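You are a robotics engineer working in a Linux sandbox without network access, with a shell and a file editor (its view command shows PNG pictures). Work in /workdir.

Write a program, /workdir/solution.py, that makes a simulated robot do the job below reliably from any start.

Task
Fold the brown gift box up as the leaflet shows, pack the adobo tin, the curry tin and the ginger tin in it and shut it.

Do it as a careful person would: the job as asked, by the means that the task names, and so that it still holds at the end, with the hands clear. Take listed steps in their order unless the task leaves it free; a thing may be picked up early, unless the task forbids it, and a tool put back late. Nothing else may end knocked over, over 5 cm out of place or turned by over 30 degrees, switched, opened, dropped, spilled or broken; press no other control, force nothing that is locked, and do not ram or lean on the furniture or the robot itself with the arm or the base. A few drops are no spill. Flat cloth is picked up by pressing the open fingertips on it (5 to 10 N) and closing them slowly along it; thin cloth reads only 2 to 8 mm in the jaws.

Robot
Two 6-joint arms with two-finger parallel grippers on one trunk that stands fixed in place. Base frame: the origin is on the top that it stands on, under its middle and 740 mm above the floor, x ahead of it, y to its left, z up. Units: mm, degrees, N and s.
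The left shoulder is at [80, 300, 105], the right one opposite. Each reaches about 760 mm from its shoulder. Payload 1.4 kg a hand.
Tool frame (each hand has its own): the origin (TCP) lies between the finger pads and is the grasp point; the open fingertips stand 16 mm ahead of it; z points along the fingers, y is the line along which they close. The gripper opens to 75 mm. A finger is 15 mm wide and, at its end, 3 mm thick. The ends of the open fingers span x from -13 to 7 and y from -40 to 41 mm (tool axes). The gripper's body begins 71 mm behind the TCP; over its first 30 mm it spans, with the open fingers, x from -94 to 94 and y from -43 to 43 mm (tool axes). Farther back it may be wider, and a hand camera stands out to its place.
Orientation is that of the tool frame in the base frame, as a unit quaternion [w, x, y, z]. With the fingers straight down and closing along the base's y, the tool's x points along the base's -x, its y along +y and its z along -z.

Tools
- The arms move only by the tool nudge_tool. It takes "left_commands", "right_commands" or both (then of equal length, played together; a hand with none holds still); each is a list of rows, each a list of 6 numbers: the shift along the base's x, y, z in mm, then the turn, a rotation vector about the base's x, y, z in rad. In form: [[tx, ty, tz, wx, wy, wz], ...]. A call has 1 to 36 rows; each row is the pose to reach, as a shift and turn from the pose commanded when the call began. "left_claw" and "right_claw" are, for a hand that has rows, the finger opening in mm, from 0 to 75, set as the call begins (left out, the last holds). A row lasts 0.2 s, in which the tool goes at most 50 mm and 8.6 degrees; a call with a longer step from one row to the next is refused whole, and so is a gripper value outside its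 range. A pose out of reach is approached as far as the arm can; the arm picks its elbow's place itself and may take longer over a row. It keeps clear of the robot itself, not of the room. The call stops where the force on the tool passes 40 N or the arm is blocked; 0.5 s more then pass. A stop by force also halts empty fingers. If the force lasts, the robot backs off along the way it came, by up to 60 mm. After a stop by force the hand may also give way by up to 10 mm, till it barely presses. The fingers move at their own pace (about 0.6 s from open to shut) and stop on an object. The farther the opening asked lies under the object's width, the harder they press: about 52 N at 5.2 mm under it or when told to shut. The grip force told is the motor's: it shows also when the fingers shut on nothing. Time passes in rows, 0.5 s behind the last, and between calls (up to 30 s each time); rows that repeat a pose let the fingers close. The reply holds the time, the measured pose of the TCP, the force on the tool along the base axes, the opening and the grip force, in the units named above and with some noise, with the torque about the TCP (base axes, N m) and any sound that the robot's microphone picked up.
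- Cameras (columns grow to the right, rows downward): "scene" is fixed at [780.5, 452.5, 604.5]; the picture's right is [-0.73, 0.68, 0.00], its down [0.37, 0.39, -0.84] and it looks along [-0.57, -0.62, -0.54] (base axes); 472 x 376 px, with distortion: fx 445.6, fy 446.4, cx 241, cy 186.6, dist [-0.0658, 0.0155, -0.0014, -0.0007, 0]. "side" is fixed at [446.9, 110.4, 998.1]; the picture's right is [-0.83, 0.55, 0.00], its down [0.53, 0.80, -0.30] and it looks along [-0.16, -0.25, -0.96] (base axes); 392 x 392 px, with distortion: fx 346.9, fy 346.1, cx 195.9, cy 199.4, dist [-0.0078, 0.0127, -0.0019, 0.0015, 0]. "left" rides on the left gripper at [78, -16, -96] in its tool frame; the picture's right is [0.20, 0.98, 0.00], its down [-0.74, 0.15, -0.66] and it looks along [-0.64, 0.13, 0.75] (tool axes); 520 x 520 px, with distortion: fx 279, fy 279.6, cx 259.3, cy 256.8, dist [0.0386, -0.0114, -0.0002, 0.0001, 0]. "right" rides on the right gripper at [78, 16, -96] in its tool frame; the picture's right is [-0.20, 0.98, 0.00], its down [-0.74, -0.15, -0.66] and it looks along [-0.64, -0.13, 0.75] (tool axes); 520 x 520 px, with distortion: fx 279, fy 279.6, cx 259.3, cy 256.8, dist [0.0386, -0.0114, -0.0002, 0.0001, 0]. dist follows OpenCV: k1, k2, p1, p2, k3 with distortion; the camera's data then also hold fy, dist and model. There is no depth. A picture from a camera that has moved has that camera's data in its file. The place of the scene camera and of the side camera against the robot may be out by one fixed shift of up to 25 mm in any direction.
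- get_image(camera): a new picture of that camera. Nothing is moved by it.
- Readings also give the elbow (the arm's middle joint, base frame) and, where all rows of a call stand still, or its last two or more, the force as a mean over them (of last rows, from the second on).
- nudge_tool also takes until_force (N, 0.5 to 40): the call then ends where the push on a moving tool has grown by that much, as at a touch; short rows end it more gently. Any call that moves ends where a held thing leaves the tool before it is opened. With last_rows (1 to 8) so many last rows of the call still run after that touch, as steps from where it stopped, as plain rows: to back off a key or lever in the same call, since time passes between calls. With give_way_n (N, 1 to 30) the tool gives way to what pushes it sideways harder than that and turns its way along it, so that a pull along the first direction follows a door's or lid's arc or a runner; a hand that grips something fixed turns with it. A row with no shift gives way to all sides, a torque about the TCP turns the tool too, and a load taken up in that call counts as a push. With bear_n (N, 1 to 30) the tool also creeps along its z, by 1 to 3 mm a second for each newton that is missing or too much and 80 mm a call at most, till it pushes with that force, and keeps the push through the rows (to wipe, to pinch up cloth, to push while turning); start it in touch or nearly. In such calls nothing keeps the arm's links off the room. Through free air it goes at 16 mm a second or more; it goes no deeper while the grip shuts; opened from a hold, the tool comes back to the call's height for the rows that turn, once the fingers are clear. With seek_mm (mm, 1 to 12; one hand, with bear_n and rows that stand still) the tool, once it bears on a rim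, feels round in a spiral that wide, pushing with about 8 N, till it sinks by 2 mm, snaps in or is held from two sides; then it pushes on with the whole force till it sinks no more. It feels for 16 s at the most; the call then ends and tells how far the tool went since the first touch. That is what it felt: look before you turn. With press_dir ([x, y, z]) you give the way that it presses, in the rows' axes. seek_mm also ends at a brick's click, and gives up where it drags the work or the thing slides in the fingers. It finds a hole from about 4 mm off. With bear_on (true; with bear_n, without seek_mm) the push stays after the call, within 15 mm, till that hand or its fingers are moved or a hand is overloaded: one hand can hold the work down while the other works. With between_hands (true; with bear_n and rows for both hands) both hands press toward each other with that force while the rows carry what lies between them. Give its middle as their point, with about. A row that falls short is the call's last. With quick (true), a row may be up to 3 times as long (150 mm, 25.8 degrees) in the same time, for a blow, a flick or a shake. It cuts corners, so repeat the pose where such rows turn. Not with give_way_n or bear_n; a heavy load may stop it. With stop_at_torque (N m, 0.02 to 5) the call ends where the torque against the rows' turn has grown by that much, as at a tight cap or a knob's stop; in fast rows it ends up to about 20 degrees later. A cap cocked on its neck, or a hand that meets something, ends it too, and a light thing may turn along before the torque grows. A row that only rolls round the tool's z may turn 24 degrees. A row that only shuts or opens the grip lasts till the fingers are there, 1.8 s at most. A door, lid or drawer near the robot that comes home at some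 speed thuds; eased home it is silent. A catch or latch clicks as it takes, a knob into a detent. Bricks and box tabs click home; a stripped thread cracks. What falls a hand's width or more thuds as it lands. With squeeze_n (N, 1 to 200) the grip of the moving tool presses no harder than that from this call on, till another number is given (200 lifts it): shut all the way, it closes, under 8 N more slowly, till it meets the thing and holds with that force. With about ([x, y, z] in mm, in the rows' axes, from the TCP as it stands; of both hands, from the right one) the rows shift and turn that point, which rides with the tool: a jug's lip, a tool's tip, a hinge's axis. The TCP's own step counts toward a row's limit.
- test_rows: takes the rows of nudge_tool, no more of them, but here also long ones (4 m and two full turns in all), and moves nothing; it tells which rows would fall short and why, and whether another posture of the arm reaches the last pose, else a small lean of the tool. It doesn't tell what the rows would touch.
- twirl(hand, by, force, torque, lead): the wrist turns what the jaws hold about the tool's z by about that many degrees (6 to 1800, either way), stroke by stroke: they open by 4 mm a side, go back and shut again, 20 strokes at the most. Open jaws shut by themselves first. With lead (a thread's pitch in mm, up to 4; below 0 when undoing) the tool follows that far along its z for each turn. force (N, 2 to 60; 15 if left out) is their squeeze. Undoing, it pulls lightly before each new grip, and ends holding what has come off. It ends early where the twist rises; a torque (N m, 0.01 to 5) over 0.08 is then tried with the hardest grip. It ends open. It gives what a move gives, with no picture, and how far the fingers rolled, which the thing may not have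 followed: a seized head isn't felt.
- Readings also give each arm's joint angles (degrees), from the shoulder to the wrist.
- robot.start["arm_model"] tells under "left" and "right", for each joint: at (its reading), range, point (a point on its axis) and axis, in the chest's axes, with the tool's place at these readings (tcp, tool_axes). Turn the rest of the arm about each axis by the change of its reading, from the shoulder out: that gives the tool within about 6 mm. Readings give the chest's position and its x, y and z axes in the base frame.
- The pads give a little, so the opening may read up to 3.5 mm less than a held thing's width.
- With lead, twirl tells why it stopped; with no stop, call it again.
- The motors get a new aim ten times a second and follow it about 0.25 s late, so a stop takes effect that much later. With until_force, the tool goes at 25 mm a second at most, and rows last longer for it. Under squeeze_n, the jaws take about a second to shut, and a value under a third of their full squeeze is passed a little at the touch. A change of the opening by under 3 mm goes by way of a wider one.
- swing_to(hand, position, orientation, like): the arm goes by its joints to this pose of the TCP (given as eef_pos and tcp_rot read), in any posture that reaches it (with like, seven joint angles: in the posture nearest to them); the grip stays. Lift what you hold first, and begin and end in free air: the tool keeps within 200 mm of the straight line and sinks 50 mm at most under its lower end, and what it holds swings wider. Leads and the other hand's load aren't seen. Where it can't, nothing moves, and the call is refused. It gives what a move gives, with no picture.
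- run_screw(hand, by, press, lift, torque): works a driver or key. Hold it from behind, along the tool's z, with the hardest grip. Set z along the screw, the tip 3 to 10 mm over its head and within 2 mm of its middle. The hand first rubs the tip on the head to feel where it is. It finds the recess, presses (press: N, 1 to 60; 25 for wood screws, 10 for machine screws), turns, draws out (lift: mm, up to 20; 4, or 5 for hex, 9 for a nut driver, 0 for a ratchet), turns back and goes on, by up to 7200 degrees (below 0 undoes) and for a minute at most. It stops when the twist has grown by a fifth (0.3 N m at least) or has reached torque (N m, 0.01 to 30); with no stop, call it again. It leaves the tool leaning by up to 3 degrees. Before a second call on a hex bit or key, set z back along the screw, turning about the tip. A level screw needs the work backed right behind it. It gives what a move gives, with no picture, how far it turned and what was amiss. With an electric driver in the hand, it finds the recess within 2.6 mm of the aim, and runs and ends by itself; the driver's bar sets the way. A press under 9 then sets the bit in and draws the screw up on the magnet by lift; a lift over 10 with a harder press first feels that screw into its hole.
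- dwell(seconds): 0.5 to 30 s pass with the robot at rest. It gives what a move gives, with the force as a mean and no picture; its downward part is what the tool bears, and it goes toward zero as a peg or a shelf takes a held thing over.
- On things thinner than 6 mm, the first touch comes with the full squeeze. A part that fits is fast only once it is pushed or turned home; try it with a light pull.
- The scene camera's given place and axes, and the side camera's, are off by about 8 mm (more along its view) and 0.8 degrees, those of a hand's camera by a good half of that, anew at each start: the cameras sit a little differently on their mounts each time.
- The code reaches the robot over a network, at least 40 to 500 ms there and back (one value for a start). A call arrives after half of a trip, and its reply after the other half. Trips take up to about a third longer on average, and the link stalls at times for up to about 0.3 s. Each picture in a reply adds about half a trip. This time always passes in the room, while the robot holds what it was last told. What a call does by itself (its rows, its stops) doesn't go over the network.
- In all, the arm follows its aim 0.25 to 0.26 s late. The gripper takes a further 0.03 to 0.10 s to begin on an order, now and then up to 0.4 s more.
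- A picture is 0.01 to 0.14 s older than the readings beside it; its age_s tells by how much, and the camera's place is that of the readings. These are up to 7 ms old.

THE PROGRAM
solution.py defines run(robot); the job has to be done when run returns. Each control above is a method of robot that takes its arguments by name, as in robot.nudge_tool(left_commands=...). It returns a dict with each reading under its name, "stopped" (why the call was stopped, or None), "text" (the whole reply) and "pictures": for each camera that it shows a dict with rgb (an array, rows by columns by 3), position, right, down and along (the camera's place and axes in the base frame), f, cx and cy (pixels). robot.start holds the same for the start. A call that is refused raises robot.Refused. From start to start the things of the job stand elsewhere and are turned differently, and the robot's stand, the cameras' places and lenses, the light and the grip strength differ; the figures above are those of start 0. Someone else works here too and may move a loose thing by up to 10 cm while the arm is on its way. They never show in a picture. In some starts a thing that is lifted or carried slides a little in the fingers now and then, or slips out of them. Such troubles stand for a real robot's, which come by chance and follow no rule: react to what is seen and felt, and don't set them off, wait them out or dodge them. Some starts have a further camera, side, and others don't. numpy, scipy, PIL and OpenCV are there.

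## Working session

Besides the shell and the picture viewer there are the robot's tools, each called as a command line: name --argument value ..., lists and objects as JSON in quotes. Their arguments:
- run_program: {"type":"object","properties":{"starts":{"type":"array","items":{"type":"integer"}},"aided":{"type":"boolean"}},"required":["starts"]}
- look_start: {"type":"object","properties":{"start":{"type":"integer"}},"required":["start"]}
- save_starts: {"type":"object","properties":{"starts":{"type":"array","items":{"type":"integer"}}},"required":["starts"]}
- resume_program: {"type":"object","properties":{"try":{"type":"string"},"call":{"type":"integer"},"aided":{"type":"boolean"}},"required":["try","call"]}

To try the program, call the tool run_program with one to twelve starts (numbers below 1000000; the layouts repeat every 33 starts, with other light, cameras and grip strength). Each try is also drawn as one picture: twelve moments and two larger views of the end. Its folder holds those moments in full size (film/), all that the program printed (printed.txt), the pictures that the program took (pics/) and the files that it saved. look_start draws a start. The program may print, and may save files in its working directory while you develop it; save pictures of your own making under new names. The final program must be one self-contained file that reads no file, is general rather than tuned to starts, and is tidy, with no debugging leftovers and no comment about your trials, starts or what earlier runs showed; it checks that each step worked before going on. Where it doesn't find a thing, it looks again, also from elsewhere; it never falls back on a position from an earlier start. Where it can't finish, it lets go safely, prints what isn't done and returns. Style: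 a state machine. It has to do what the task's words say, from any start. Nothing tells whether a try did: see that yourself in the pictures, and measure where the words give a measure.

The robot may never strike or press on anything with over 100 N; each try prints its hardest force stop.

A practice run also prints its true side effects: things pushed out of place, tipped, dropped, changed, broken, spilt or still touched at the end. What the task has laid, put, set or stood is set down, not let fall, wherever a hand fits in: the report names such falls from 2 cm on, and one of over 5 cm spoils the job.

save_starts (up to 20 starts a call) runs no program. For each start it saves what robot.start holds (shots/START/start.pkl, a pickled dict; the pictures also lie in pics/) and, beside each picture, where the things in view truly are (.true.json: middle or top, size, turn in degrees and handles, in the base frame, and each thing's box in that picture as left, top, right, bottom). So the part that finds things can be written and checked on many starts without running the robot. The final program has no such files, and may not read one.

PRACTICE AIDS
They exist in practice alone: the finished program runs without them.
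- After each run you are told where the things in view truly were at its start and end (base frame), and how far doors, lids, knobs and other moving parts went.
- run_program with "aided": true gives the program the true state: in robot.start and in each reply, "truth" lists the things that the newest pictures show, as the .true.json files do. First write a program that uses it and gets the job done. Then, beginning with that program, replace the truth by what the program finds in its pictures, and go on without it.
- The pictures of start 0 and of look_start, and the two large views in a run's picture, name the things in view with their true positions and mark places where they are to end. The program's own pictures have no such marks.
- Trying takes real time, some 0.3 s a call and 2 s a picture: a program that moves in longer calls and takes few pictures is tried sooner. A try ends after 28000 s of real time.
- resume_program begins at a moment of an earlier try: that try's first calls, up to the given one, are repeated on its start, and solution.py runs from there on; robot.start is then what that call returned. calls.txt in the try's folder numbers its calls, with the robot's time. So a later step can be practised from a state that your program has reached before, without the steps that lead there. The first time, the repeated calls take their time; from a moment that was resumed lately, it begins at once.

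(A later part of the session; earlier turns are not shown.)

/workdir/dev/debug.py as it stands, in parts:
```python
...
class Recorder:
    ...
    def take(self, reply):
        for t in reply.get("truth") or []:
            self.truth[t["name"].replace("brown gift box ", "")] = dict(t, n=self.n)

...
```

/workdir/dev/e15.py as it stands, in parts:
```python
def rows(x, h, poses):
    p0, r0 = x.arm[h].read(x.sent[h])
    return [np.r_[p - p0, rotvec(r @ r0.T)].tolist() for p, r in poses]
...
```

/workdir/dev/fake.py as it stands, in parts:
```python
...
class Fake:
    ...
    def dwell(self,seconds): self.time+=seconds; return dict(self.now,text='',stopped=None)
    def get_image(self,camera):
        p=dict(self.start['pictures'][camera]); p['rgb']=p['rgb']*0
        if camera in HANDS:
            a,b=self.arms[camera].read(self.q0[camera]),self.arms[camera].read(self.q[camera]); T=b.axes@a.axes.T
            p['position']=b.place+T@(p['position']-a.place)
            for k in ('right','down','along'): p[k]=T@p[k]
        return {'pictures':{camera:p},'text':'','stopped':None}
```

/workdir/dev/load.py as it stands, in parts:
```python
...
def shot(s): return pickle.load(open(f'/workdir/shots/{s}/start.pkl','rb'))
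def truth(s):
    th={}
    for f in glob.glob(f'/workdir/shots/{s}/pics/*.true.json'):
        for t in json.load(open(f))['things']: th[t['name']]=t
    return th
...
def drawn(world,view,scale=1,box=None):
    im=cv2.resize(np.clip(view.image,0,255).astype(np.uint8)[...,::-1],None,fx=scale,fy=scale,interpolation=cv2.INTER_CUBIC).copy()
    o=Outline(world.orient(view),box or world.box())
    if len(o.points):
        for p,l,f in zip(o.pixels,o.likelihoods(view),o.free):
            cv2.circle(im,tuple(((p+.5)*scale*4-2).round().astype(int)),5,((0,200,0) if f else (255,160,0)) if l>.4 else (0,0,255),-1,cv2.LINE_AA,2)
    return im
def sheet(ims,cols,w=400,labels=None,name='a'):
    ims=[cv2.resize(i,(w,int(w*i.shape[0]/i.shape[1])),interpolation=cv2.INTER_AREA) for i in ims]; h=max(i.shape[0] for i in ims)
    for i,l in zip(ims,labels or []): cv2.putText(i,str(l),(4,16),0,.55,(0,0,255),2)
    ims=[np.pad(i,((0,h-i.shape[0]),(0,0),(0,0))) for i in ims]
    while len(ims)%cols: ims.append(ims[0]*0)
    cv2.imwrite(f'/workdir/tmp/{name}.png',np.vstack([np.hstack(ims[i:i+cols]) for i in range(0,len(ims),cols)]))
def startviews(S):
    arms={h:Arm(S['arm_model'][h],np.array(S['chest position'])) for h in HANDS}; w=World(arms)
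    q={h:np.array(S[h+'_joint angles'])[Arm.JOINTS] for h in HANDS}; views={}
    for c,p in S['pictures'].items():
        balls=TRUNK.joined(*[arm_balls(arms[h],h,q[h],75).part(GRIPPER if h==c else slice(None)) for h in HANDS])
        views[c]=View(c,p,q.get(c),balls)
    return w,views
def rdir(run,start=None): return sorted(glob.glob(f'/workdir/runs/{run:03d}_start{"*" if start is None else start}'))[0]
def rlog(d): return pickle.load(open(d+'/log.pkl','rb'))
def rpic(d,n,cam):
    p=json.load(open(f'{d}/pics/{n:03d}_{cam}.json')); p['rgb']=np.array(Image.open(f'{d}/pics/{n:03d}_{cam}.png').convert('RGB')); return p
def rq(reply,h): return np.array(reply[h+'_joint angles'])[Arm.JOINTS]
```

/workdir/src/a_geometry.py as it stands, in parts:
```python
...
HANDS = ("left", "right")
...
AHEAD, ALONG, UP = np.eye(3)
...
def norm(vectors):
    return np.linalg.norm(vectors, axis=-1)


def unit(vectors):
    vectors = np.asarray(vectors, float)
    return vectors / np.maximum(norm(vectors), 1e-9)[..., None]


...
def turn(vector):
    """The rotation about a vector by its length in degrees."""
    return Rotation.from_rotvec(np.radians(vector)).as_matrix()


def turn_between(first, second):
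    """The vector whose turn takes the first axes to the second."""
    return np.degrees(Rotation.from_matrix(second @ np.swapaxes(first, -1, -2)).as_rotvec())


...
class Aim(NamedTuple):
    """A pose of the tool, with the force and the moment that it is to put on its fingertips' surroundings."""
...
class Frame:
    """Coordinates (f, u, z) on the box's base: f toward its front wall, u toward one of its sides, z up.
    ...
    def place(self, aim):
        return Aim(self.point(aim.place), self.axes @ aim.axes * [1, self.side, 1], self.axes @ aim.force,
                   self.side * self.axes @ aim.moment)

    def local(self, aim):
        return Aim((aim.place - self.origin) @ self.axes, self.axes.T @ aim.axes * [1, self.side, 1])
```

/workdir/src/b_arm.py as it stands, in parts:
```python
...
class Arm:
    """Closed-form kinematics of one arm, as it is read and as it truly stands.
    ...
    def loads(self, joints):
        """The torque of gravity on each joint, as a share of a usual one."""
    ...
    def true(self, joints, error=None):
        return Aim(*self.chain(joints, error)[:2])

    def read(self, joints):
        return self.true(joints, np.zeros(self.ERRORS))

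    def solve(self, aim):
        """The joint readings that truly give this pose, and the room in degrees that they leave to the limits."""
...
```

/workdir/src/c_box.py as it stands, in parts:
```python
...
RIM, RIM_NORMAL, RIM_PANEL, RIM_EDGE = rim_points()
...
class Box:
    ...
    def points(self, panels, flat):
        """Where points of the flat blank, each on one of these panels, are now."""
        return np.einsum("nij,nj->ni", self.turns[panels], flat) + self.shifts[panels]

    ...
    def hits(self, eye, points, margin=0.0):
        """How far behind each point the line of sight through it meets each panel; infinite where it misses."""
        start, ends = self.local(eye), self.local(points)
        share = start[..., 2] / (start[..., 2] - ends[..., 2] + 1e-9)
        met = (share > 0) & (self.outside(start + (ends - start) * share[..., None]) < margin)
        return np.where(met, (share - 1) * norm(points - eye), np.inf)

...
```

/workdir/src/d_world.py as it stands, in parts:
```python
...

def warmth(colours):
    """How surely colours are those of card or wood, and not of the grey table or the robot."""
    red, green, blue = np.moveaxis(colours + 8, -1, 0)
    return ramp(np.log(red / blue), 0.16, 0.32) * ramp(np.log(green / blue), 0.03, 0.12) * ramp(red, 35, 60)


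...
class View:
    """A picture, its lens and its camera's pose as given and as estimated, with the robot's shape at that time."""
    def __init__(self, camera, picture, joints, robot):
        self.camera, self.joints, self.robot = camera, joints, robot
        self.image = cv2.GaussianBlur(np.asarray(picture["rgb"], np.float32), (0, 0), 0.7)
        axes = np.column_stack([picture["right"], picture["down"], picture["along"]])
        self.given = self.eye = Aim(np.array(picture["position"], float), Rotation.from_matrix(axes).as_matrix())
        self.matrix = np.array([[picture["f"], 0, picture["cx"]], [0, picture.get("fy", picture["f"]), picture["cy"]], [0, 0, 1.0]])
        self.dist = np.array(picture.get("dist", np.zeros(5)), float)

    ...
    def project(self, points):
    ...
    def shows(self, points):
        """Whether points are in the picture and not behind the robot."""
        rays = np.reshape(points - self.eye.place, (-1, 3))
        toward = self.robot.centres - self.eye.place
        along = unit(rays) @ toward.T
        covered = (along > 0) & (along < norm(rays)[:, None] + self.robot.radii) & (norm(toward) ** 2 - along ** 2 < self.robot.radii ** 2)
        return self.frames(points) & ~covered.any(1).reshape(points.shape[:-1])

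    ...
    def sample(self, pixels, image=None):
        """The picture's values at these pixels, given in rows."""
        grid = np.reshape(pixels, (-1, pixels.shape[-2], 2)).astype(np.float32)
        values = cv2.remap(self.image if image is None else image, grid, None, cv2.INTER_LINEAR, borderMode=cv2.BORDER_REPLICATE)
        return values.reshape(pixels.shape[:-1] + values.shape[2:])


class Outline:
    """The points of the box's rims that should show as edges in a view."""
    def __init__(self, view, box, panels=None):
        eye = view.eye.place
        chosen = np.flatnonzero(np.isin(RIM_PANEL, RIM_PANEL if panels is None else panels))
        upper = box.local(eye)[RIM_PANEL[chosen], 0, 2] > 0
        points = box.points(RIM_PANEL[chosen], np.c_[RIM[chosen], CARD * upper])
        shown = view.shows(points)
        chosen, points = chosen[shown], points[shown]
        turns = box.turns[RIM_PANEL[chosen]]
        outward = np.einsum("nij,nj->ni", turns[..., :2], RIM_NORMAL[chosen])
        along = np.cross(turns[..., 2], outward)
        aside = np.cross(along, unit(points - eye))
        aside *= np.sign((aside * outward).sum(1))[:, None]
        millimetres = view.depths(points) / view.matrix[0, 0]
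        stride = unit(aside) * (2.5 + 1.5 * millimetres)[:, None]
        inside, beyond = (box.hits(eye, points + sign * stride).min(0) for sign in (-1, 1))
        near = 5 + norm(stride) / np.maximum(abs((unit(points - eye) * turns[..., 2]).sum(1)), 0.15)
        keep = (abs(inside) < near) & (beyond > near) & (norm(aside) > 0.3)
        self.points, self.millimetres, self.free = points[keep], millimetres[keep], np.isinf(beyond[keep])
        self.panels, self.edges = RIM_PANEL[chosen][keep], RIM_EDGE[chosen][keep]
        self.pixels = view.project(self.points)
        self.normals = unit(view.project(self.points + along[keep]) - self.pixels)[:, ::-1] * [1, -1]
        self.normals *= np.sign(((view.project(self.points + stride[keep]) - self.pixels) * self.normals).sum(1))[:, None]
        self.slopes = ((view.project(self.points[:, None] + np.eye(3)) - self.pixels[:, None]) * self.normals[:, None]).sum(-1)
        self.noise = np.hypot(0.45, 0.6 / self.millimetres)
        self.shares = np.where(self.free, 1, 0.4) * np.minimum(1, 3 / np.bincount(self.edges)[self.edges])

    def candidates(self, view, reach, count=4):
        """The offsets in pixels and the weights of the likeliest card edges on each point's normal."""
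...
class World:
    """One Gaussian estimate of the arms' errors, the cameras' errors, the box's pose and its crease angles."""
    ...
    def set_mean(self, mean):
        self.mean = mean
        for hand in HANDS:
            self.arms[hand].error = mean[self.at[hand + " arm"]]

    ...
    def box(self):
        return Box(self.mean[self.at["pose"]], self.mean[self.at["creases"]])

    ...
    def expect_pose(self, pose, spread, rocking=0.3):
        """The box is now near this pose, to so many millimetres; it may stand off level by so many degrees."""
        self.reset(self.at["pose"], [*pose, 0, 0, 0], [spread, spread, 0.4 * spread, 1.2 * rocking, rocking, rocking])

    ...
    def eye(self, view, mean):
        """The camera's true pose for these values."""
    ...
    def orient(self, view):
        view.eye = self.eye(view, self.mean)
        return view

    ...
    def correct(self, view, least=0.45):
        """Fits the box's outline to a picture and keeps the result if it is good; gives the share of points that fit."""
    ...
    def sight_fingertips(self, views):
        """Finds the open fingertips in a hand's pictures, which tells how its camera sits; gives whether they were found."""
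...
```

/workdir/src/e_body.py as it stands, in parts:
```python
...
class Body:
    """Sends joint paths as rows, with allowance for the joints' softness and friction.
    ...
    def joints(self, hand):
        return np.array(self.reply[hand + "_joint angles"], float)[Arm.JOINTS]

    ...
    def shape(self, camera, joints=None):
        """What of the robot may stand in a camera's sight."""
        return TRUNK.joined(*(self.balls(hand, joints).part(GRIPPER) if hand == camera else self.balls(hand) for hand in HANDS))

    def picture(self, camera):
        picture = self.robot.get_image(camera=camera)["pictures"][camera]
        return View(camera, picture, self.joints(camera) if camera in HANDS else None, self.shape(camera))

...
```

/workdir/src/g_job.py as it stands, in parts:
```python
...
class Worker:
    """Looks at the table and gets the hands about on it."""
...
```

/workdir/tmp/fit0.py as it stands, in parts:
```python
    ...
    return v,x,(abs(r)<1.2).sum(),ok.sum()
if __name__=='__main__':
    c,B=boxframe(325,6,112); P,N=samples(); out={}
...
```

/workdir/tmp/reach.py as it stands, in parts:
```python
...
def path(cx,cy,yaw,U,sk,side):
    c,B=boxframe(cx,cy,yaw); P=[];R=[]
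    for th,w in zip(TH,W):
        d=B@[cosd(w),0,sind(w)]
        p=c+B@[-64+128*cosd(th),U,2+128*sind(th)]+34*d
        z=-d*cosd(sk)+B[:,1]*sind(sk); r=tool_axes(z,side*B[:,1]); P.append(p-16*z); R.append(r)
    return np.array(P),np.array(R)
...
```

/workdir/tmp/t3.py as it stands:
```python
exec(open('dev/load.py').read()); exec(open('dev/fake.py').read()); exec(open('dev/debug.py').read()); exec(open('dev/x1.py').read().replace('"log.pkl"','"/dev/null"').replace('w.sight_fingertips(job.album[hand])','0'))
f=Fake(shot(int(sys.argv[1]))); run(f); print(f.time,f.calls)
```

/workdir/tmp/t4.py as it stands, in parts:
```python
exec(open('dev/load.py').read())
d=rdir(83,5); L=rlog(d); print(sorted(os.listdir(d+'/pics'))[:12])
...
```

View /workdir/runs/083_start5/film.png

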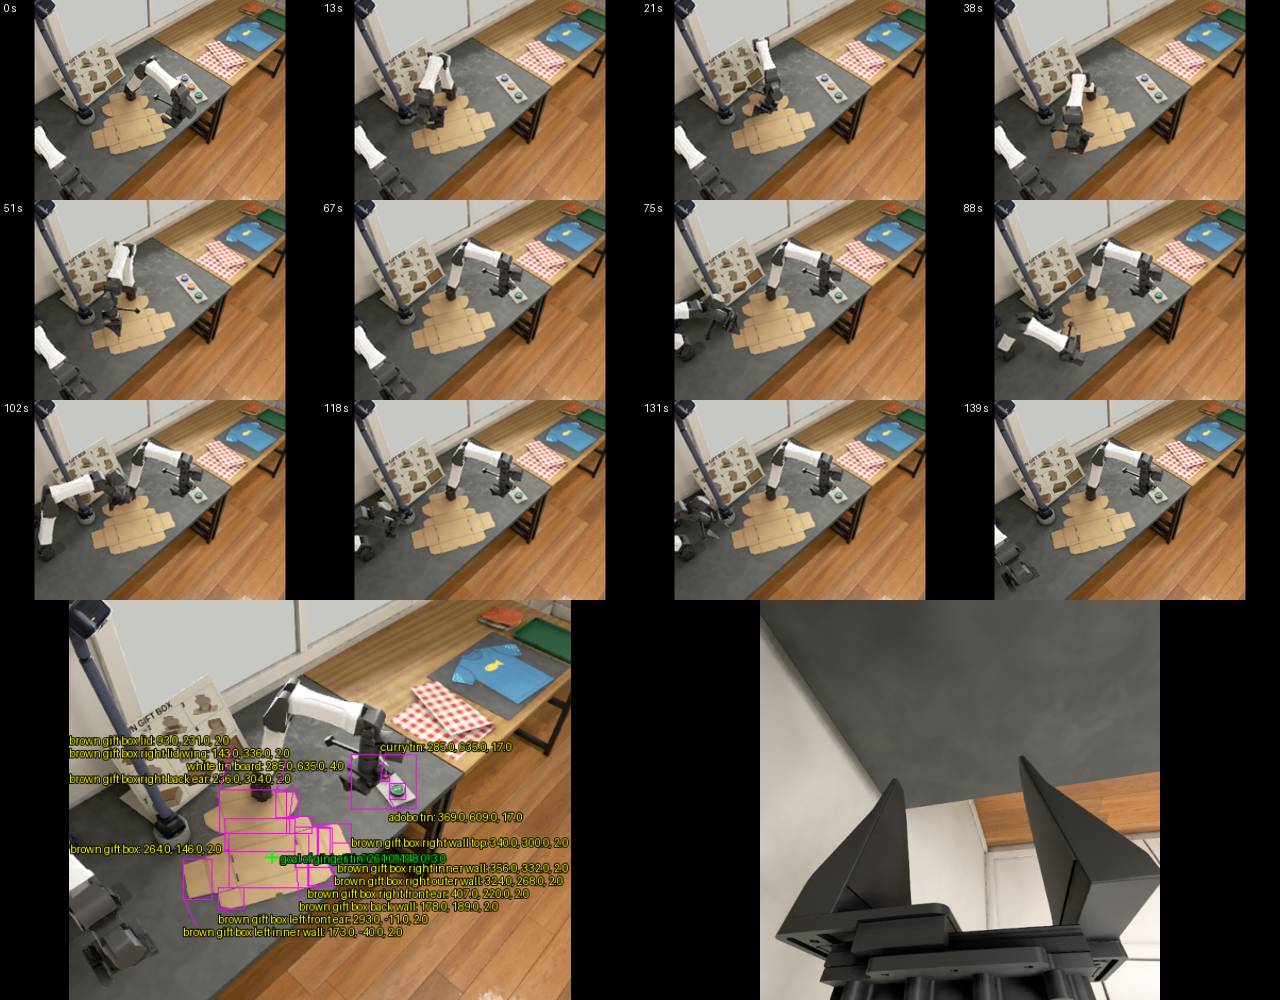

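```bash
cd /workdir; cat > tmp/t5.py <<'E'
exec(open('dev/load.py').read()); exec(open('dev/fake.py').read())
np.set_printoptions(precision=2)
def replay(s,run=83):
    d=rdir(run,s); L=rlog(d); S=dict(L['start'],pictures={c:rpic(d,0,c) for c in ('scene','side','left','right')})
    job=Worker(Fake(S)); w=job.world; b=truth(s)['brown gift box']
    w.expect_pose(np.r_[b['centre'][:2],b['yaw']],15,0.02)
    for c in job.fixed+list(HANDS): w.correct(job.views[c])
    V={h:[] for h in HANDS}
    for e in L['log']:
        if e['kind']=='get_image':
            c=e['args']['camera']; V[c].append(View(c,rpic(d,e['n'],c),job.body.joints(c),job.body.shape(c)))
        else: job.body.reply=e['reply']
    return job,V
def freefit(w,v):
    w2=copy.copy(w); w2.mean=w.mean.copy(); w2.covariance=np.zeros_like(w.covariance); w2.PARTS=dict(w.PARTS,shake=[6]*3+[1.5]*3)
    e0=w.eye(v,np.where(np.isin(np.arange(len(w.mean)),w.at['shake']),0,w.mean)); f=w2.correct(v); e1=w2.eye(v,w2.mean); w.set_mean(w.mean)
    tip=w.arms[v.camera].true(v.joints).tip; tip1=e1.place+e1.axes@e0.axes.T@(tip-e0.place)
    return f,tip1-tip,turn_between(e0.axes,e1.axes)
if __name__=='__main__':
  for K in (6,9):
    E=[];Rr=[]
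    for s in (0,5,11,27,24):
        job,V=replay(s); w=job.world
        for h in HANDS:
            fits=[w.correct(v) for v in V[h][:K]]; ok=w.sight_fingertips(V[h][:K])
            r=[freefit(w,v) for v in V[h][K:]]; e=np.array([x[1] for x in r if x[0]]); t=np.array([x[2] for x in r if x[0]]); E+=list(e); Rr+=list(t)
            if K==9: print(s,h,ok,'minfit',round(min(f or 0 for f in fits),2),'tip err',norm(e),'rot',norm(t))
    print(K,'rms',np.sqrt(np.mean(np.square(E),0)),np.sqrt(np.mean(np.square(Rr),0)))
E
OMP_NUM_THREADS=1 python3 tmp/t5.py
cat > tmp/t6.py <<'E'
exec(open('dev/load.py').read())
np.set_printoptions(precision=2)
for s in (0,5,11,27,24):
    L=rlog(rdir(83,s))
    for h in HANDS:
        arm=Arm(L['start']['arm_model'][h],np.array([0,0,105.])); rows=[]
        for e,nx in zip(L['log'],L['log'][1:]):
            if e['kind']=='nudge_tool' and h+'_commands' in e['args'] and nx['kind']=='get_image' and not e['reply']['stopped']:
                sent,goal,lead=(x[h] for x in e['sent']); q=rq(e['reply'],h); band=Body.FRICTION+Body.LOAD_FRICTION*abs(arm.loads(q))
                rows.append((q-goal[:6],lead/band,sent-q,band,arm.loads(q),arm.true(q).tip-arm.true(goal[:6]).tip))
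        err,dr,lag,band,tau,tip=map(np.array,zip(*rows)); out=[]
        for j in range(6):
            m=abs(dr[:,j])>.95; A=np.c_[dr[m,j]*band[m,j],tau[m,j]+(j in(0,5))]; x=np.linalg.lstsq(A,lag[m,j],rcond=None)[0]; out.append(f'{x[0]:.2f}/{x[1]:+.2f}~{(lag[m,j]-A@x).std():.2f}')
        print(s,h[0],*out,'tip rms',np.sqrt((tip**2).mean(0)))
E
python3 tmp/t6.py
```

```text
0 l 0.55/-0.01~0.13 1.14/+0.06~0.17 0.93/-0.28~0.27 0.82/+0.11~0.34 1.07/-0.26~0.14 1.21/-0.05~0.17 tip rms [1.62 1.72 2.19]
0 r 0.99/-0.14~0.07 0.98/+0.12~0.16 0.92/-0.16~0.18 0.97/-0.25~0.16 1.04/+0.45~0.12 0.91/-0.14~0.15 tip rms [1.44 0.57 1.34]
5 l 0.74/-0.01~0.24 1.08/+0.04~0.25 0.85/-0.15~0.31 0.65/-0.13~0.33 1.06/-0.58~0.16 0.78/-0.04~0.25 tip rms [1.31 1.85 2.1 ]
5 r 1.16/-0.14~0.55 1.00/+0.36~0.71 0.72/+0.01~0.55 0.93/-0.73~0.52 1.51/+0.77~1.30 0.47/-0.35~1.73 tip rms [2.61 2.31 4.49]
11 l 1.04/+0.03~0.26 0.87/+0.20~0.24 0.84/-0.16~0.30 0.79/-0.25~0.26 0.82/-0.42~0.14 0.88/-0.02~0.21 tip rms [1.99 1.19 1.4 ]
11 r 1.53/+0.10~0.28 0.97/+0.13~0.24 0.84/+0.01~0.17 0.55/-0.63~0.23 0.99/+0.51~0.10 0.87/+0.18~0.28 tip rms [1.53 1.29 1.16]
27 l 0.78/+0.04~0.27 0.94/+0.20~0.33 0.96/-0.26~0.23 0.87/-0.01~0.32 1.04/-0.41~0.16 1.17/-0.12~0.24 tip rms [2.13 1.89 2.24]
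27 r 0.96/+0.15~0.21 0.96/-0.16~0.20 0.84/-0.15~0.12 0.68/-0.06~0.19 1.01/+0.37~0.22 1.00/+0.10~0.32 tip rms [1.35 0.89 1.61]
24 l 0.97/-0.06~0.29 0.86/+0.34~0.44 1.02/-0.41~0.55 0.75/+0.09~0.45 0.84/-0.66~0.24 0.93/-0.06~0.23 tip rms [2.19 1.72 1.62]
24 r 1.33/+0.07~0.16 1.06/+0.02~0.29 0.91/-0.18~0.25 0.83/-0.13~0.23 1.02/+0.46~0.17 1.07/+0.12~0.22 tip rms [1.07 1.2  1.85]Traceback (most recent call last):
  File "/workdir/tmp/t5.py", line 23, in <module>
    job,V=replay(s); w=job.world
          ~~~~~~^^^
  File "/workdir/tmp/t5.py", line 11, in replay
    c=e['args']['camera']; V[c].append(View(c,rpic(d,e['n'],c),job.body.joints(c),job.body.shape(c)))
                                              ~~~~^^^^^^^^^^^^
  File "<string>", line 38, in rpic
FileNotFoundError: [Errno 2] No such file or directory: '/workdir/runs/083_start0/pics/002_right.json'
```

```bash
cd /workdir; sed -i "s/rpic(d,e\['n'\],c)/rpic(d,e['n']+1,c)/" tmp/t5.py; OMP_NUM_THREADS=1 python3 tmp/t5.py; python3 - <<'E'
exec(open('/workdir/dev/load.py').read())
S=shot(0)
for h in HANDS: a=Arm(S['arm_model'][h],np.array(S['chest position'])); print(a.sign,a.links,a.shoulder,a.foot, a.read(rq(S,h)).place-S[h+'_eef_pos'])
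E
```

```text
[-1.  1.  1.  1.  1. -1.] [[  0.    0.  264. ]
 [245.    0.   60. ]
 [ 74.1   0.   -0. ]
 [166.3   0.  -44. ]] [ 20.   -0.  104.9] [ 60.1 300.    0. ] [ 0.  -0.1 -0.4]
[ 1.  1.  1.  1. -1.  1.] [[ -0.    0.  264.1]
 [245.    0.   59.9]
 [ 73.9   0.    0. ]
 [166.3   0.  -44. ]] [ 20.    0.  104.9] [  60.1 -300.     0. ] [ 0.1 -0.3 -0.2]Traceback (most recent call last):
  File "/workdir/tmp/t5.py", line 23, in <module>
    job,V=replay(s); w=job.world
          ~~~~~~^^^
  File "/workdir/tmp/t5.py", line 11, in replay
    c=e['args']['camera']; V[c].append(View(c,rpic(d,e['n']+1,c),job.body.joints(c),job.body.shape(c)))
                                              ~~~~^^^^^^^^^^^^^^
  File "<string>", line 38, in rpic
FileNotFoundError: [Errno 2] No such file or directory: '/workdir/runs/083_start0/pics/007_right.json'
```

```bash
cd /workdir; ls runs/083_start0/pics | grep png | head -14 | tr '\n' ' '; head -12 runs/083_start0/calls.txt | cut -c1-100; ls runs/083_start0/pics | grep -c png
```

```text
000_left.png 000_right.png 000_scene.png 000_side.png 003_right.png 005_right.png 008_right.png 010_right.png 013_right.png 015_right.png 018_right.png 020_right.png 023_right.png 025_right.png 1 5.9 s nudge_tool
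2 5.9 s get_image
3 9.8 s nudge_tool
4 9.9 s get_image
5 12.5 s nudge_tool
6 12.5 s get_image
7 15.8 s nudge_tool
8 15.8 s get_image
9 24.2 s nudge_tool
10 24.3 s get_image
11 29.0 s nudge_tool
12 29.0 s get_image
32
```

```bash
cd /workdir; python3 - <<'E'
p='dev/load.py'; s=open(p).read()
s=s.replace("def rlog(d): return pickle.load(open(d+'/log.pkl','rb'))","""def rlog(d):
    L=pickle.load(open(d+'/log.pkl','rb')); nums=sorted(int(os.path.basename(f).split('_')[0]) for f in glob.glob(d+'/pics/*.png')); ims=[e for e in L['log'] if e['kind']=='get_image']
    for e,n in zip(ims[::-1],nums[::-1]): e['pic']=n
    return L""")
open(p,'w').write(s)
E
sed -i "s/rpic(d,e\['n'\]+1,c)/rpic(d,e['pic'],c)/" tmp/t5.py; OMP_NUM_THREADS=1 python3 tmp/t5.py
```

```text
6 rms [1.62 1.73 1.45] [0.41 0.47 0.31]
0 left True minfit 0.8 tip err [1.64 1.29 1.14 1.46 0.95] rot [0.39 0.34 0.39 0.37 0.34]
0 right True minfit 0.78 tip err [2.2  2.06 3.57 2.53 2.82] rot [0.74 0.43 0.56 0.65 1.  ]
5 left True minfit 0.7 tip err [1.22 1.92 1.05 1.73 2.33] rot [1.16 0.73 0.19 0.08 0.97]
5 right True minfit 0.74 tip err [2.14 2.5  2.37 2.81 3.25] rot [0.22 0.26 0.26 0.3  0.56]
11 left True minfit 0.17 tip err [0. 0. 0. 0. 0.] rot [0. 0. 0. 0. 0.]
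11 right True minfit 0.49 tip err [3.62 1.46 2.87 1.61 1.15] rot [0.63 0.15 0.59 0.31 0.49]
27 left True minfit 0.8 tip err [3.84 2.67 2.57 3.14 3.35] rot [0.52 0.19 0.28 0.18 0.14]
27 right True minfit 0.62 tip err [2.22 1.96 1.45 1.05 2.89] rot [1.15 0.57 0.61 0.51 0.85]
24 left True minfit 0.75 tip err [5.17 1.57 1.17 5.54 4.09] rot [0.83 1.15 0.86 1.12 0.36]
24 right True minfit 0.66 tip err [3.88 0.91 6.14 4.71 1.45] rot [1.24 0.37 1.13 1.36 0.33]
9 rms [1.56 1.6  1.4 ] [0.38 0.43 0.28]
```

```bash
cd /workdir; cat > tmp/t7.py <<'E'
__name__='x'; exec(open('tmp/t5.py').read())
D=[]
for s in (0,5,11,27,24):
    job,V=replay(s); w=job.world; L=rlog(rdir(83,s)); b=truth(s)['brown gift box']
    leads=[(e['args']['camera'],p['sent'],p['reply']) for p,e in zip(L['log'],L['log'][1:]) if e['kind']=='get_image']
    for h in HANDS:
        fits=[w.correct(v) for v in V[h]]
        if s==11 and h=='left': print(fits); sheet([drawn(w,v,1) for v in V[h][:8]],4,400); continue
        for v,(_,sent,rep) in zip(V[h],[l for l in leads if l[0]==h]):
            w2=copy.copy(w); w2.mean=w.mean.copy(); w2.covariance=np.zeros_like(w.covariance); w2.PARTS=dict(w.PARTS,shake=[15]*3+[4]*3)
            f=w2.correct(v); e1=w2.eye(v,w2.mean); C=w2.covariance[np.ix_(w.at['shake'],w.at['shake'])]; tool=w.arms[h].true(v.joints); w.set_mean(w.mean)
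            if not f or f<.5: continue
            T=np.kron(np.eye(2),tool.axes); C=T@C@T.T
            # express in the true box frame
            A=Frame(np.r_[b['centre'][:2],b['yaw']]); Bf=Frame(w.pose); e1=A.place(Bf.local(e1))
            D.append(dict(s=s,h=h,q=v.joints,given=v.given,eye=e1,C=C,lag=sent[0][h]-v.joints,model=L['start']['arm_model'][h],fit=f))
pickle.dump([{k:(tuple(v[:2]) if isinstance(v,Aim) else v) for k,v in d.items()} for d in D],open('tmp/cal.pkl','wb'))
print(np.median([np.sqrt(np.diag(d['C'])) for d in D],0))
E
OMP_NUM_THREADS=1 python3 tmp/t7.py
```

```text
[np.float64(0.4722402461563613), np.float64(0.5349915422475477), np.float64(0.6936064204732814), np.float64(0.46291076911177287), np.float64(0.7710760818610504), np.float64(0.7953609916986962), np.float64(0.5194902799761449), np.float64(0.2312828826239105), np.float64(0.17004592614223907), np.float64(0.2521886361877182), np.float64(0.20129638092828897), np.float64(0.30746927906248966), np.float64(0.3338586532562932), np.float64(0.4228687052805933)]
[0.71 0.7  0.65 0.12 0.13 0.09]
```

View /workdir/tmp/a.png

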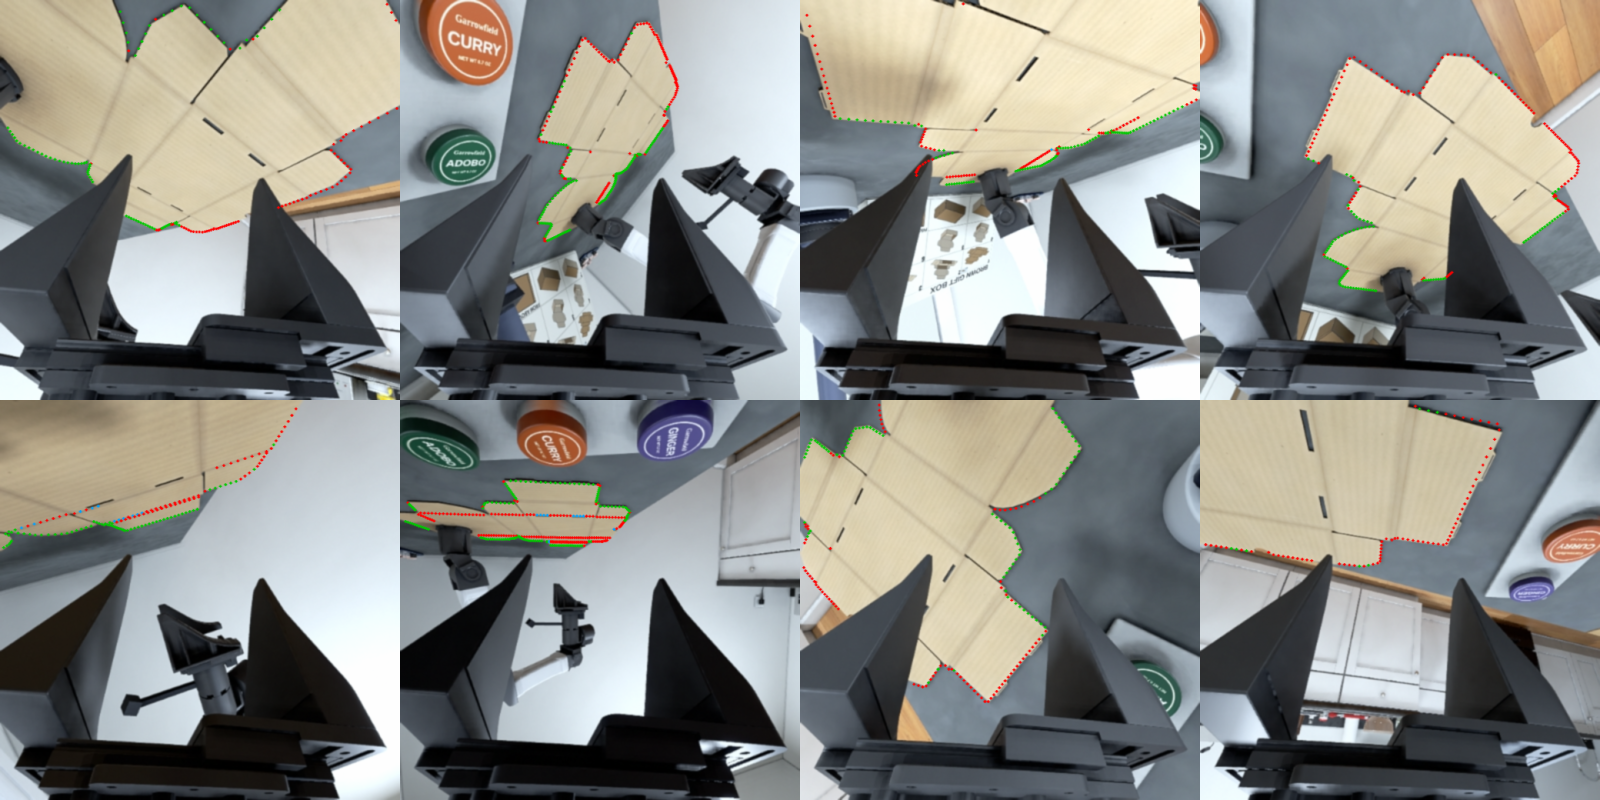

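```bash
cd /workdir; python3 - <<'E'
p='src/d_world.py'; s=open(p).read()
s=s.replace('''def warmth(colours):''','''def balanced(rgb):
    """The picture, smoothed and with its colour cast taken out: a good part of any picture shows grey things."""
    image = cv2.GaussianBlur(np.asarray(rgb, np.float32), (0, 0), 0.7)
    logs = np.log(image[::3, ::3].reshape(-1, 3) + 8)
    logs = logs[(logs[:, 1] > np.log(45)) & (logs.max(1) < np.log(245))]
    if len(logs) < 100:
        return image
    greys = logs[np.argsort(logs[:, 0] - logs[:, 2])[len(logs) // 12:len(logs) // 3]]
    cast = np.median(greys - greys.mean(1, keepdims=True), axis=0)
    return image * np.exp(-np.clip(cast, -0.15, 0.15)).astype(np.float32)


def warmth(colours):''')
s=s.replace('''        self.image = cv2.GaussianBlur(np.asarray(picture["rgb"], np.float32), (0, 0), 0.7)
''','''        self.image = balanced(picture["rgb"])
''')
s=s.replace("near = 5 + norm(stride) / np.maximum(abs((unit(points - eye) * turns[..., 2]).sum(1)), 0.15)","near = 5 + (norm(stride) + 2) / np.maximum(abs((unit(points - eye) * turns[..., 2]).sum(1)), 0.1)")
open(p,'w').write(s)
E
cat > tmp/t8.py <<'E'
__name__='x'; exec(open('tmp/t5.py').read())
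def stats(w,v):
    b=w.box(); w.orient(v); pin=b.points(RIM_PANEL,np.c_[RIM-8*RIM_NORMAL,RIM[:,0]*0+3]); po=b.points(RIM_PANEL,np.c_[RIM+14*RIM_NORMAL,RIM[:,0]*0])
    po=po[np.isinf(b.hits(v.eye.place,po,8).min(0))&(po[:,0]<400)]; out=[]
    for p,pc in ((pin,10),(po,85)):
        p=p[v.shows(p)]
        if len(p)<20: return None
        r,g,bl=(v.sample(v.project(p))+8).T; out+=[np.percentile(np.log(r/bl),pc),np.percentile(np.log(g/bl),pc)]
        if pc==10: out+=[np.percentile(.9*np.log(g/bl)-np.log(r/g),15)]
    return out
A=[]
for s in range(33):
    S=shot(s); w,V=startviews(S); b=truth(s)['brown gift box']; w.expect_pose(np.r_[b['centre'][:2],b['yaw']],1,.02)
    for c in V:
        if w.correct(V[c],.2): 
            x=stats(w,V[c])
            if x: A.append(x)
print('card r/b g/b cardness | table r/b g/b'); print(np.percentile(A,[0,5,50,95,100],axis=0))
for s in (0,5,11,27,24):
    job,V=replay(s); w=job.world
    for h in HANDS:
        f=[w.correct(v) for v in V[h]]; A=[x for x in (stats(w,v) for v in V[h]) if x]; print(s,h,np.min(A,0)[:3],np.max(A,0)[3:],np.array([x or 0 for x in f]))
E
OMP_NUM_THREADS=1 python3 tmp/t8.py
```

```text
card r/b g/b cardness | table r/b g/b
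[[-0.01  0.01  0.03 -0.02  0.  ]
 [ 0.29  0.19  0.03 -0.    0.01]
 [ 0.36  0.23  0.05  0.03  0.03]
 [ 0.4   0.25  0.08  0.11  0.08]
 [ 0.44  0.27  0.09  0.28  0.17]]
0 left [0.29 0.17 0.04] [0.33 0.21] [0.81 0.85 0.81 0.85 0.86 0.85 0.89 0.81 0.9  0.92 0.91 0.89 0.85 0.9 ]
0 right [0.2  0.12 0.05] [0.13 0.09] [0.86 0.88 0.83 0.88 0.81 0.78 0.82 0.77 0.78 0.83 0.82 0.87 0.87 0.83]
5 left [0.03 0.01 0.  ] [0.18 0.12] [0.88 0.77 0.92 0.81 0.69 0.78 0.85 0.7  0.74 0.83 0.66 0.59 0.87 0.67]
5 right [0.15 0.09 0.03] [0.25 0.14] [0.8  0.8  0.81 0.78 0.8  0.82 0.85 0.74 0.78 0.81 0.82 0.94 0.89 0.93]
11 left [0.3  0.17 0.03] [0.18 0.11] [0.76 0.82 0.83 0.82 0.88 0.88 0.77 0.8  0.81 0.77 0.83 0.84 0.7  0.74]
11 right [-0.   -0.01 -0.01] [0.03 0.03] [0.82 0.77 0.79 0.7  0.82 0.83 0.65 0.84 0.77 0.77 0.69 0.81 0.79 0.85]
27 left [0.3  0.17 0.03] [0.4  0.23] [0.87 0.84 0.8  0.83 0.91 0.88 0.9  0.83 0.89 0.9  0.87 0.89 0.83 0.89]
27 right [0.06 0.02 0.02] [0.07 0.04] [0.85 0.7  0.6  0.72 0.84 0.83 0.81 0.81 0.87 0.71 0.81 0.69 0.88 0.87]
24 left [0.07 0.03 0.06] [0.22 0.13] [0.8  0.83 0.75 0.78 0.79 0.81 0.75 0.8  0.81 0.87 0.69 0.76 0.85 0.82]
24 right [0.2  0.12 0.04] [0.19 0.12] [0.83 0.81 0.85 0.78 0.81 0.83 0.66 0.74 0.74 0.73 0.8  0.83 0.78 0.82]
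```

```bash
cd /workdir; sed -i 's/ramp(np.log(red \/ blue), 0.16, 0.32) \* ramp(np.log(green \/ blue), 0.03, 0.12)/ramp(np.log(red \/ blue), 0.12, 0.26) * ramp(np.log(green \/ blue), 0.03, 0.11)/' src/d_world.py; sed -i "/if s==11 and h=='left'/d" tmp/t7.py; OMP_NUM_THREADS=1 python3 tmp/t7.py
cat > tmp/t9.py <<'E'
exec(open('dev/load.py').read()); np.set_printoptions(precision=2)
D=pickle.load(open('tmp/cal.pkl','rb')); G={}
for d in D:
    arm=Arm(d['model'],np.array([0,0,105.])); q=d['q']; rd=arm.read(q); gv=Aim(*d['given']); eye=Aim(*d['eye'])
    def cam(e,dq=np.zeros(6)):
        t=arm.true(q+dq,e[:18]); return Aim(t.place+t.axes@((gv.place-rd.place)@rd.axes+e[18:21]),t.axes@turn(e[21:24])@rd.axes.T@gv.axes)
    diff=lambda a,b: np.r_[b.place-a.place,turn_between(a.axes,b.axes)]
    d.update(arm=arm,cam=cam); G.setdefault((d['s'],d['h']),[]).append(d)
    d['lin']=lambda e,d=d,q=q,rd=rd,gv=gv,arm=arm: (lambda t:Aim(t.place+t.axes@((gv.place-rd.place)@rd.axes+e[18:21]),t.axes@turn(e[21:24])@rd.axes.T@gv.axes))(arm.true(q,e[:18]))
diff=lambda a,b: np.r_[b.place-a.place,turn_between(a.axes,b.axes)]
P0=np.r_[World.ARM_SPREAD,[5]*3,[.6]*3]
for k,ds in G.items():
    e=np.zeros(24)
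    for it in range(3):
        for d in ds:
            c=d['lin'](e); d['J']=np.array([diff(c,d['lin'](e+.05*np.eye(24)[i]))/.05 for i in range(24)]).T; d['y']=diff(c,Aim(*d['eye']))+d['J']@e
        H=np.diag(P0**-2.); g=0
        for d in ds: W=np.linalg.inv(d['C']+np.diag([.5]*3+[.04]*3)); H=H+d['J'].T@W@d['J']; g=g+d['J'].T@W@d['y']
        e=np.linalg.solve(H,g)
    for d in ds:
        d['tau']=d['arm'].loads(d['q'])*d['arm'].sign; d['Jq']=d['J'][:,:6]; d['box']=np.array([[1,0,0,0,0,0],[0,1,0,0,0,0],np.r_[np.radians(np.cross(UP,d['eye'][0]-[280,0,0])),0,0,1]]).T
pickle.dump({k:[{a:d[a] for a in ('J','y','C','tau','lag','q','Jq','box','s','h')}|{'sign':d['arm'].sign} for d in ds] for k,ds in G.items()},open('tmp/cal2.pkl','wb'))
E
OMP_NUM_THREADS=1 python3 tmp/t9.py
cat > tmp/t10.py <<'E'
import pickle,numpy as np; from scipy.linalg import block_diag; from scipy.optimize import minimize
np.set_printoptions(precision=2,suppress=True,linewidth=200)
G=pickle.load(open('tmp/cal2.pkl','rb')); D=[d for ds in G.values() for d in ds]; keys=list(G); y=np.concatenate([d['y'] for d in D])
ST=np.array([0,0,90,0,90,0.])
F={'off':lambda d:d['Jq'],'foot':lambda d:d['J'][:,6:9],'lean':lambda d:d['J'][:,9:11],'tool':lambda d:d['J'][:,11:14],'mt':lambda d:d['J'][:,18:21],'mr':lambda d:d['J'][:,21:24],
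 'box':lambda d:d['box']*[1,1,.3],'sag':lambda d:d['Jq']*d['tau'],'play_g':lambda d:d['Jq']*np.tanh(d['tau']*8),'play_d':lambda d:d['Jq']*np.tanh(d['lag']*4),
 'sin':lambda d:np.c_[d['Jq']*np.sin(np.radians(d['q']-ST)),d['Jq']*np.cos(np.radians(d['q']-ST))],'sin2':lambda d:np.c_[d['Jq']*np.sin(np.radians(2*d['q'])),d['Jq']*np.cos(np.radians(2*d['q']))],
 'gain':lambda d:d['Jq']*(d['q']-ST)/57}
same=np.array([[ (a['s'],a['h'])==(b['s'],b['h']) for b in D] for a in D]).repeat(6,0).repeat(6,1)
K={}
for n,f in F.items():
    A=np.vstack([f(d) for d in D]); K[n]=A@A.T*same
    if n in('sag','play_g','play_d','lean','foot','tool'): K[n+'*']=A@A.T
K['jn']=block_diag(*[d['Jq']@d['Jq'].T for d in D]); K['tn']=block_diag(*[np.diag([1,1,1,0,0,0.])]*len(D)); K['rn']=block_diag(*[np.diag([0,0,0,1,1,1.])]*len(D)); K['C']=block_diag(*[d['C'] for d in D])
names=list(K); x=np.log([{'foot':3,'mt':5,'off':1.5,'jn':.1,'rn':.1,'box':2}.get(n,.4) for n in names])
for it in range(40):
    S=sum(np.exp(2*a)*K[n] for a,n in zip(x,names)); Si=np.linalg.inv(S); al=Si@y
    x=x+.5*np.log([max(al@K[n]@al,1e-9)/np.sum(Si*K[n]) for n in names])*.8
print({n:round(float(np.exp(a)),2) for a,n in zip(x,names)}, 'nll',.5*y@al+.5*np.linalg.slogdet(S)[1])
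for n in names:
    if n.endswith('*'): print(n,np.exp(2*x[names.index(n)])*np.vstack([F[n[:-1]](d) for d in D]).T@al)
E
python3 tmp/t10.py
```

```text
[0.71 0.67 0.64 0.12 0.13 0.08]
{'off': 1.4, 'foot': 3.7, 'foot*': 4.73, 'lean': 0.26, 'lean*': 0.56, 'tool': 0.4, 'tool*': 1.74, 'mt': 4.98, 'mr': 0.3, 'box': 2.53, 'sag': 0.04, 'sag*': 0.45, 'play_g': 0.0, 'play_g*': 0.11, 'play_d': 0.01, 'play_d*': 0.09, 'sin': 0.01, 'sin2': 0.0, 'gain': 0.02, 'jn': 0.0, 'tn': 0.46, 'rn': 0.03, 'C': 2.89} nll 279.6384452510638
foot* [ 7.58 -1.03 -1.48]
lean* [-0.11 -0.78]
tool* [-1.84  0.57  1.1 ]
sag* [0.   0.59 0.41 0.23 0.47 0.  ]
play_g* [0.   0.02 0.01 0.17 0.03 0.  ]
play_d* [-0.17 -0.05 -0.03 -0.04 -0.07 -0.06]
```

```bash
cd /workdir; cat > tmp/t11.py <<'E'
__name__='x'; exec(open('tmp/t5.py').read())
rows=[]
for s in (0,5,11,27,24):
    job,V=replay(s); w=job.world
    for h in HANDS:
        for v in V[h]: w.correct(v)
        for v in V[h]:
            w2=copy.copy(w); w2.mean=w.mean.copy(); w2.covariance=np.zeros_like(w.covariance); w2.PARTS=dict(w.PARTS,shake=[15]*3+[4]*3)
            f=w2.correct(v); o=Outline(w2.orient(v),w2.box()); off,wt=o.candidates(v,6); off,wt=off[:,0],wt[:,0]
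            fr=Frame(w.pose); loc=(o.points-fr.origin)@fr.axes; nrm=np.array([RIM_NORMAL[RIM_EDGE==e][0] for e in o.edges]); n3=np.c_[nrm,nrm[:,0]*0]@fr.axes.T
            mmpx=(o.slopes*n3).sum(1); ray=unit(v.eye.place-o.points); tanv=(ray*n3).sum(1)/ray[:,2]
            J=np.c_[o.slopes,np.cross(o.points-v.eye.place,o.slopes)/200]; m=(wt>.5)&o.free&(mmpx>.35)
            rows.append(dict(off=off[m],J=J[m],e=o.edges[m],g=mmpx[m],t=tanv[m],loc=loc[m],px=o.pixels[m],n=o.normals[m])); w.set_mean(w.mean)
pickle.dump(rows,open('tmp/edges.pkl','wb'))
E
OMP_NUM_THREADS=1 python3 tmp/t11.py; cat > tmp/t12.py <<'E'
exec(open('dev/load.py').read()); np.set_printoptions(precision=2)
rows=[r for r in pickle.load(open('tmp/edges.pkl','rb')) if len(r['off'])>25]; ne=RIM_EDGE.max()+1
mid=np.array([RIM[RIM_EDGE==e].mean(0) for e in range(ne)]); key=[tuple(np.round([m[0],abs(m[1])])) for m in mid]; uk=sorted(set(key)); ki=np.array([uk.index(k) for k in key])
def feats(r):
    c=(r['px']-258)/279; rad=((c**2).sum(1)[:,None]*c*r['n']).sum(1)*279
    return np.c_[np.eye(len(uk))[ki[r['e']]]*r['g'][:,None],r['g']*np.maximum(r['t'],0),r['g']*np.minimum(r['t'],0),np.ones(len(r['g'])),rad/100]
x=np.zeros(len(uk)+4)
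for r in rows: r['w']=np.ones(len(r['off']))
for it in range(6):
    H=np.eye(len(x))*.5; g=0; res=[]
    for r in rows:
        w=np.sqrt(r['w']); J=r['J']*w[:,None]; A=feats(r)*w[:,None]; y=r['off']*w; Pn=np.eye(len(y))-J@np.linalg.pinv(J); H=H+A.T@Pn@A; g=g+A.T@Pn@y
    x=np.linalg.solve(H,g)
    for r in rows:
        w=np.sqrt(r['w']); y=r['off']-feats(r)@x; y=y-r['J']@np.linalg.lstsq(r['J']*w[:,None],y*w,rcond=None)[0]; r['w']=1/(1+(y/.6)**2); res+=list(y)
print('mad px',np.median(np.abs(res))*1.48,'before',np.median(np.abs(np.concatenate([r['off'] for r in rows])))*1.48,'near,far,px,k1*100',x[-4:])
cnt=np.bincount(ki[np.concatenate([r['e'] for r in rows])],minlength=len(uk))
print([(tuple(map(int,k)),round(float(v),1)) for k,v,c in zip(uk,x,cnt) if c>30])
E
python3 tmp/t12.py
```

```text
mad px 0.2846509104137644 before 0.7916177207231522 near,far,px,k1*100 [ 0.54 -0.22 -0.14 -0.23]
[((-312, 0), 0.3), ((-309, 76), -0.3), ((-300, 86), -0.8), ((-274, 88), -0.5), ((-238, 121), -0.7), ((-206, 148), -0.0), ((-192, 92), 0.9), ((-175, 144), -0.9), ((-156, 134), -2.5), ((-142, 120), -2.0), ((-134, 106), -1.6), ((-126, 118), -0.2), ((-118, 148), -0.1), ((-88, 160), -0.2), ((-64, 136), 1.2), ((-64, 172), -3.0), ((-60, 206), -0.0), ((0, 168), 0.1), ((0, 236), 2.0), ((60, 206), 0.3), ((64, 136), 1.7), ((64, 172), -2.6), ((88, 160), -0.2), ((118, 148), 0.3), ((126, 118), 0.2), ((128, 55), 0.6), ((128, 56), 0.6)]
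```

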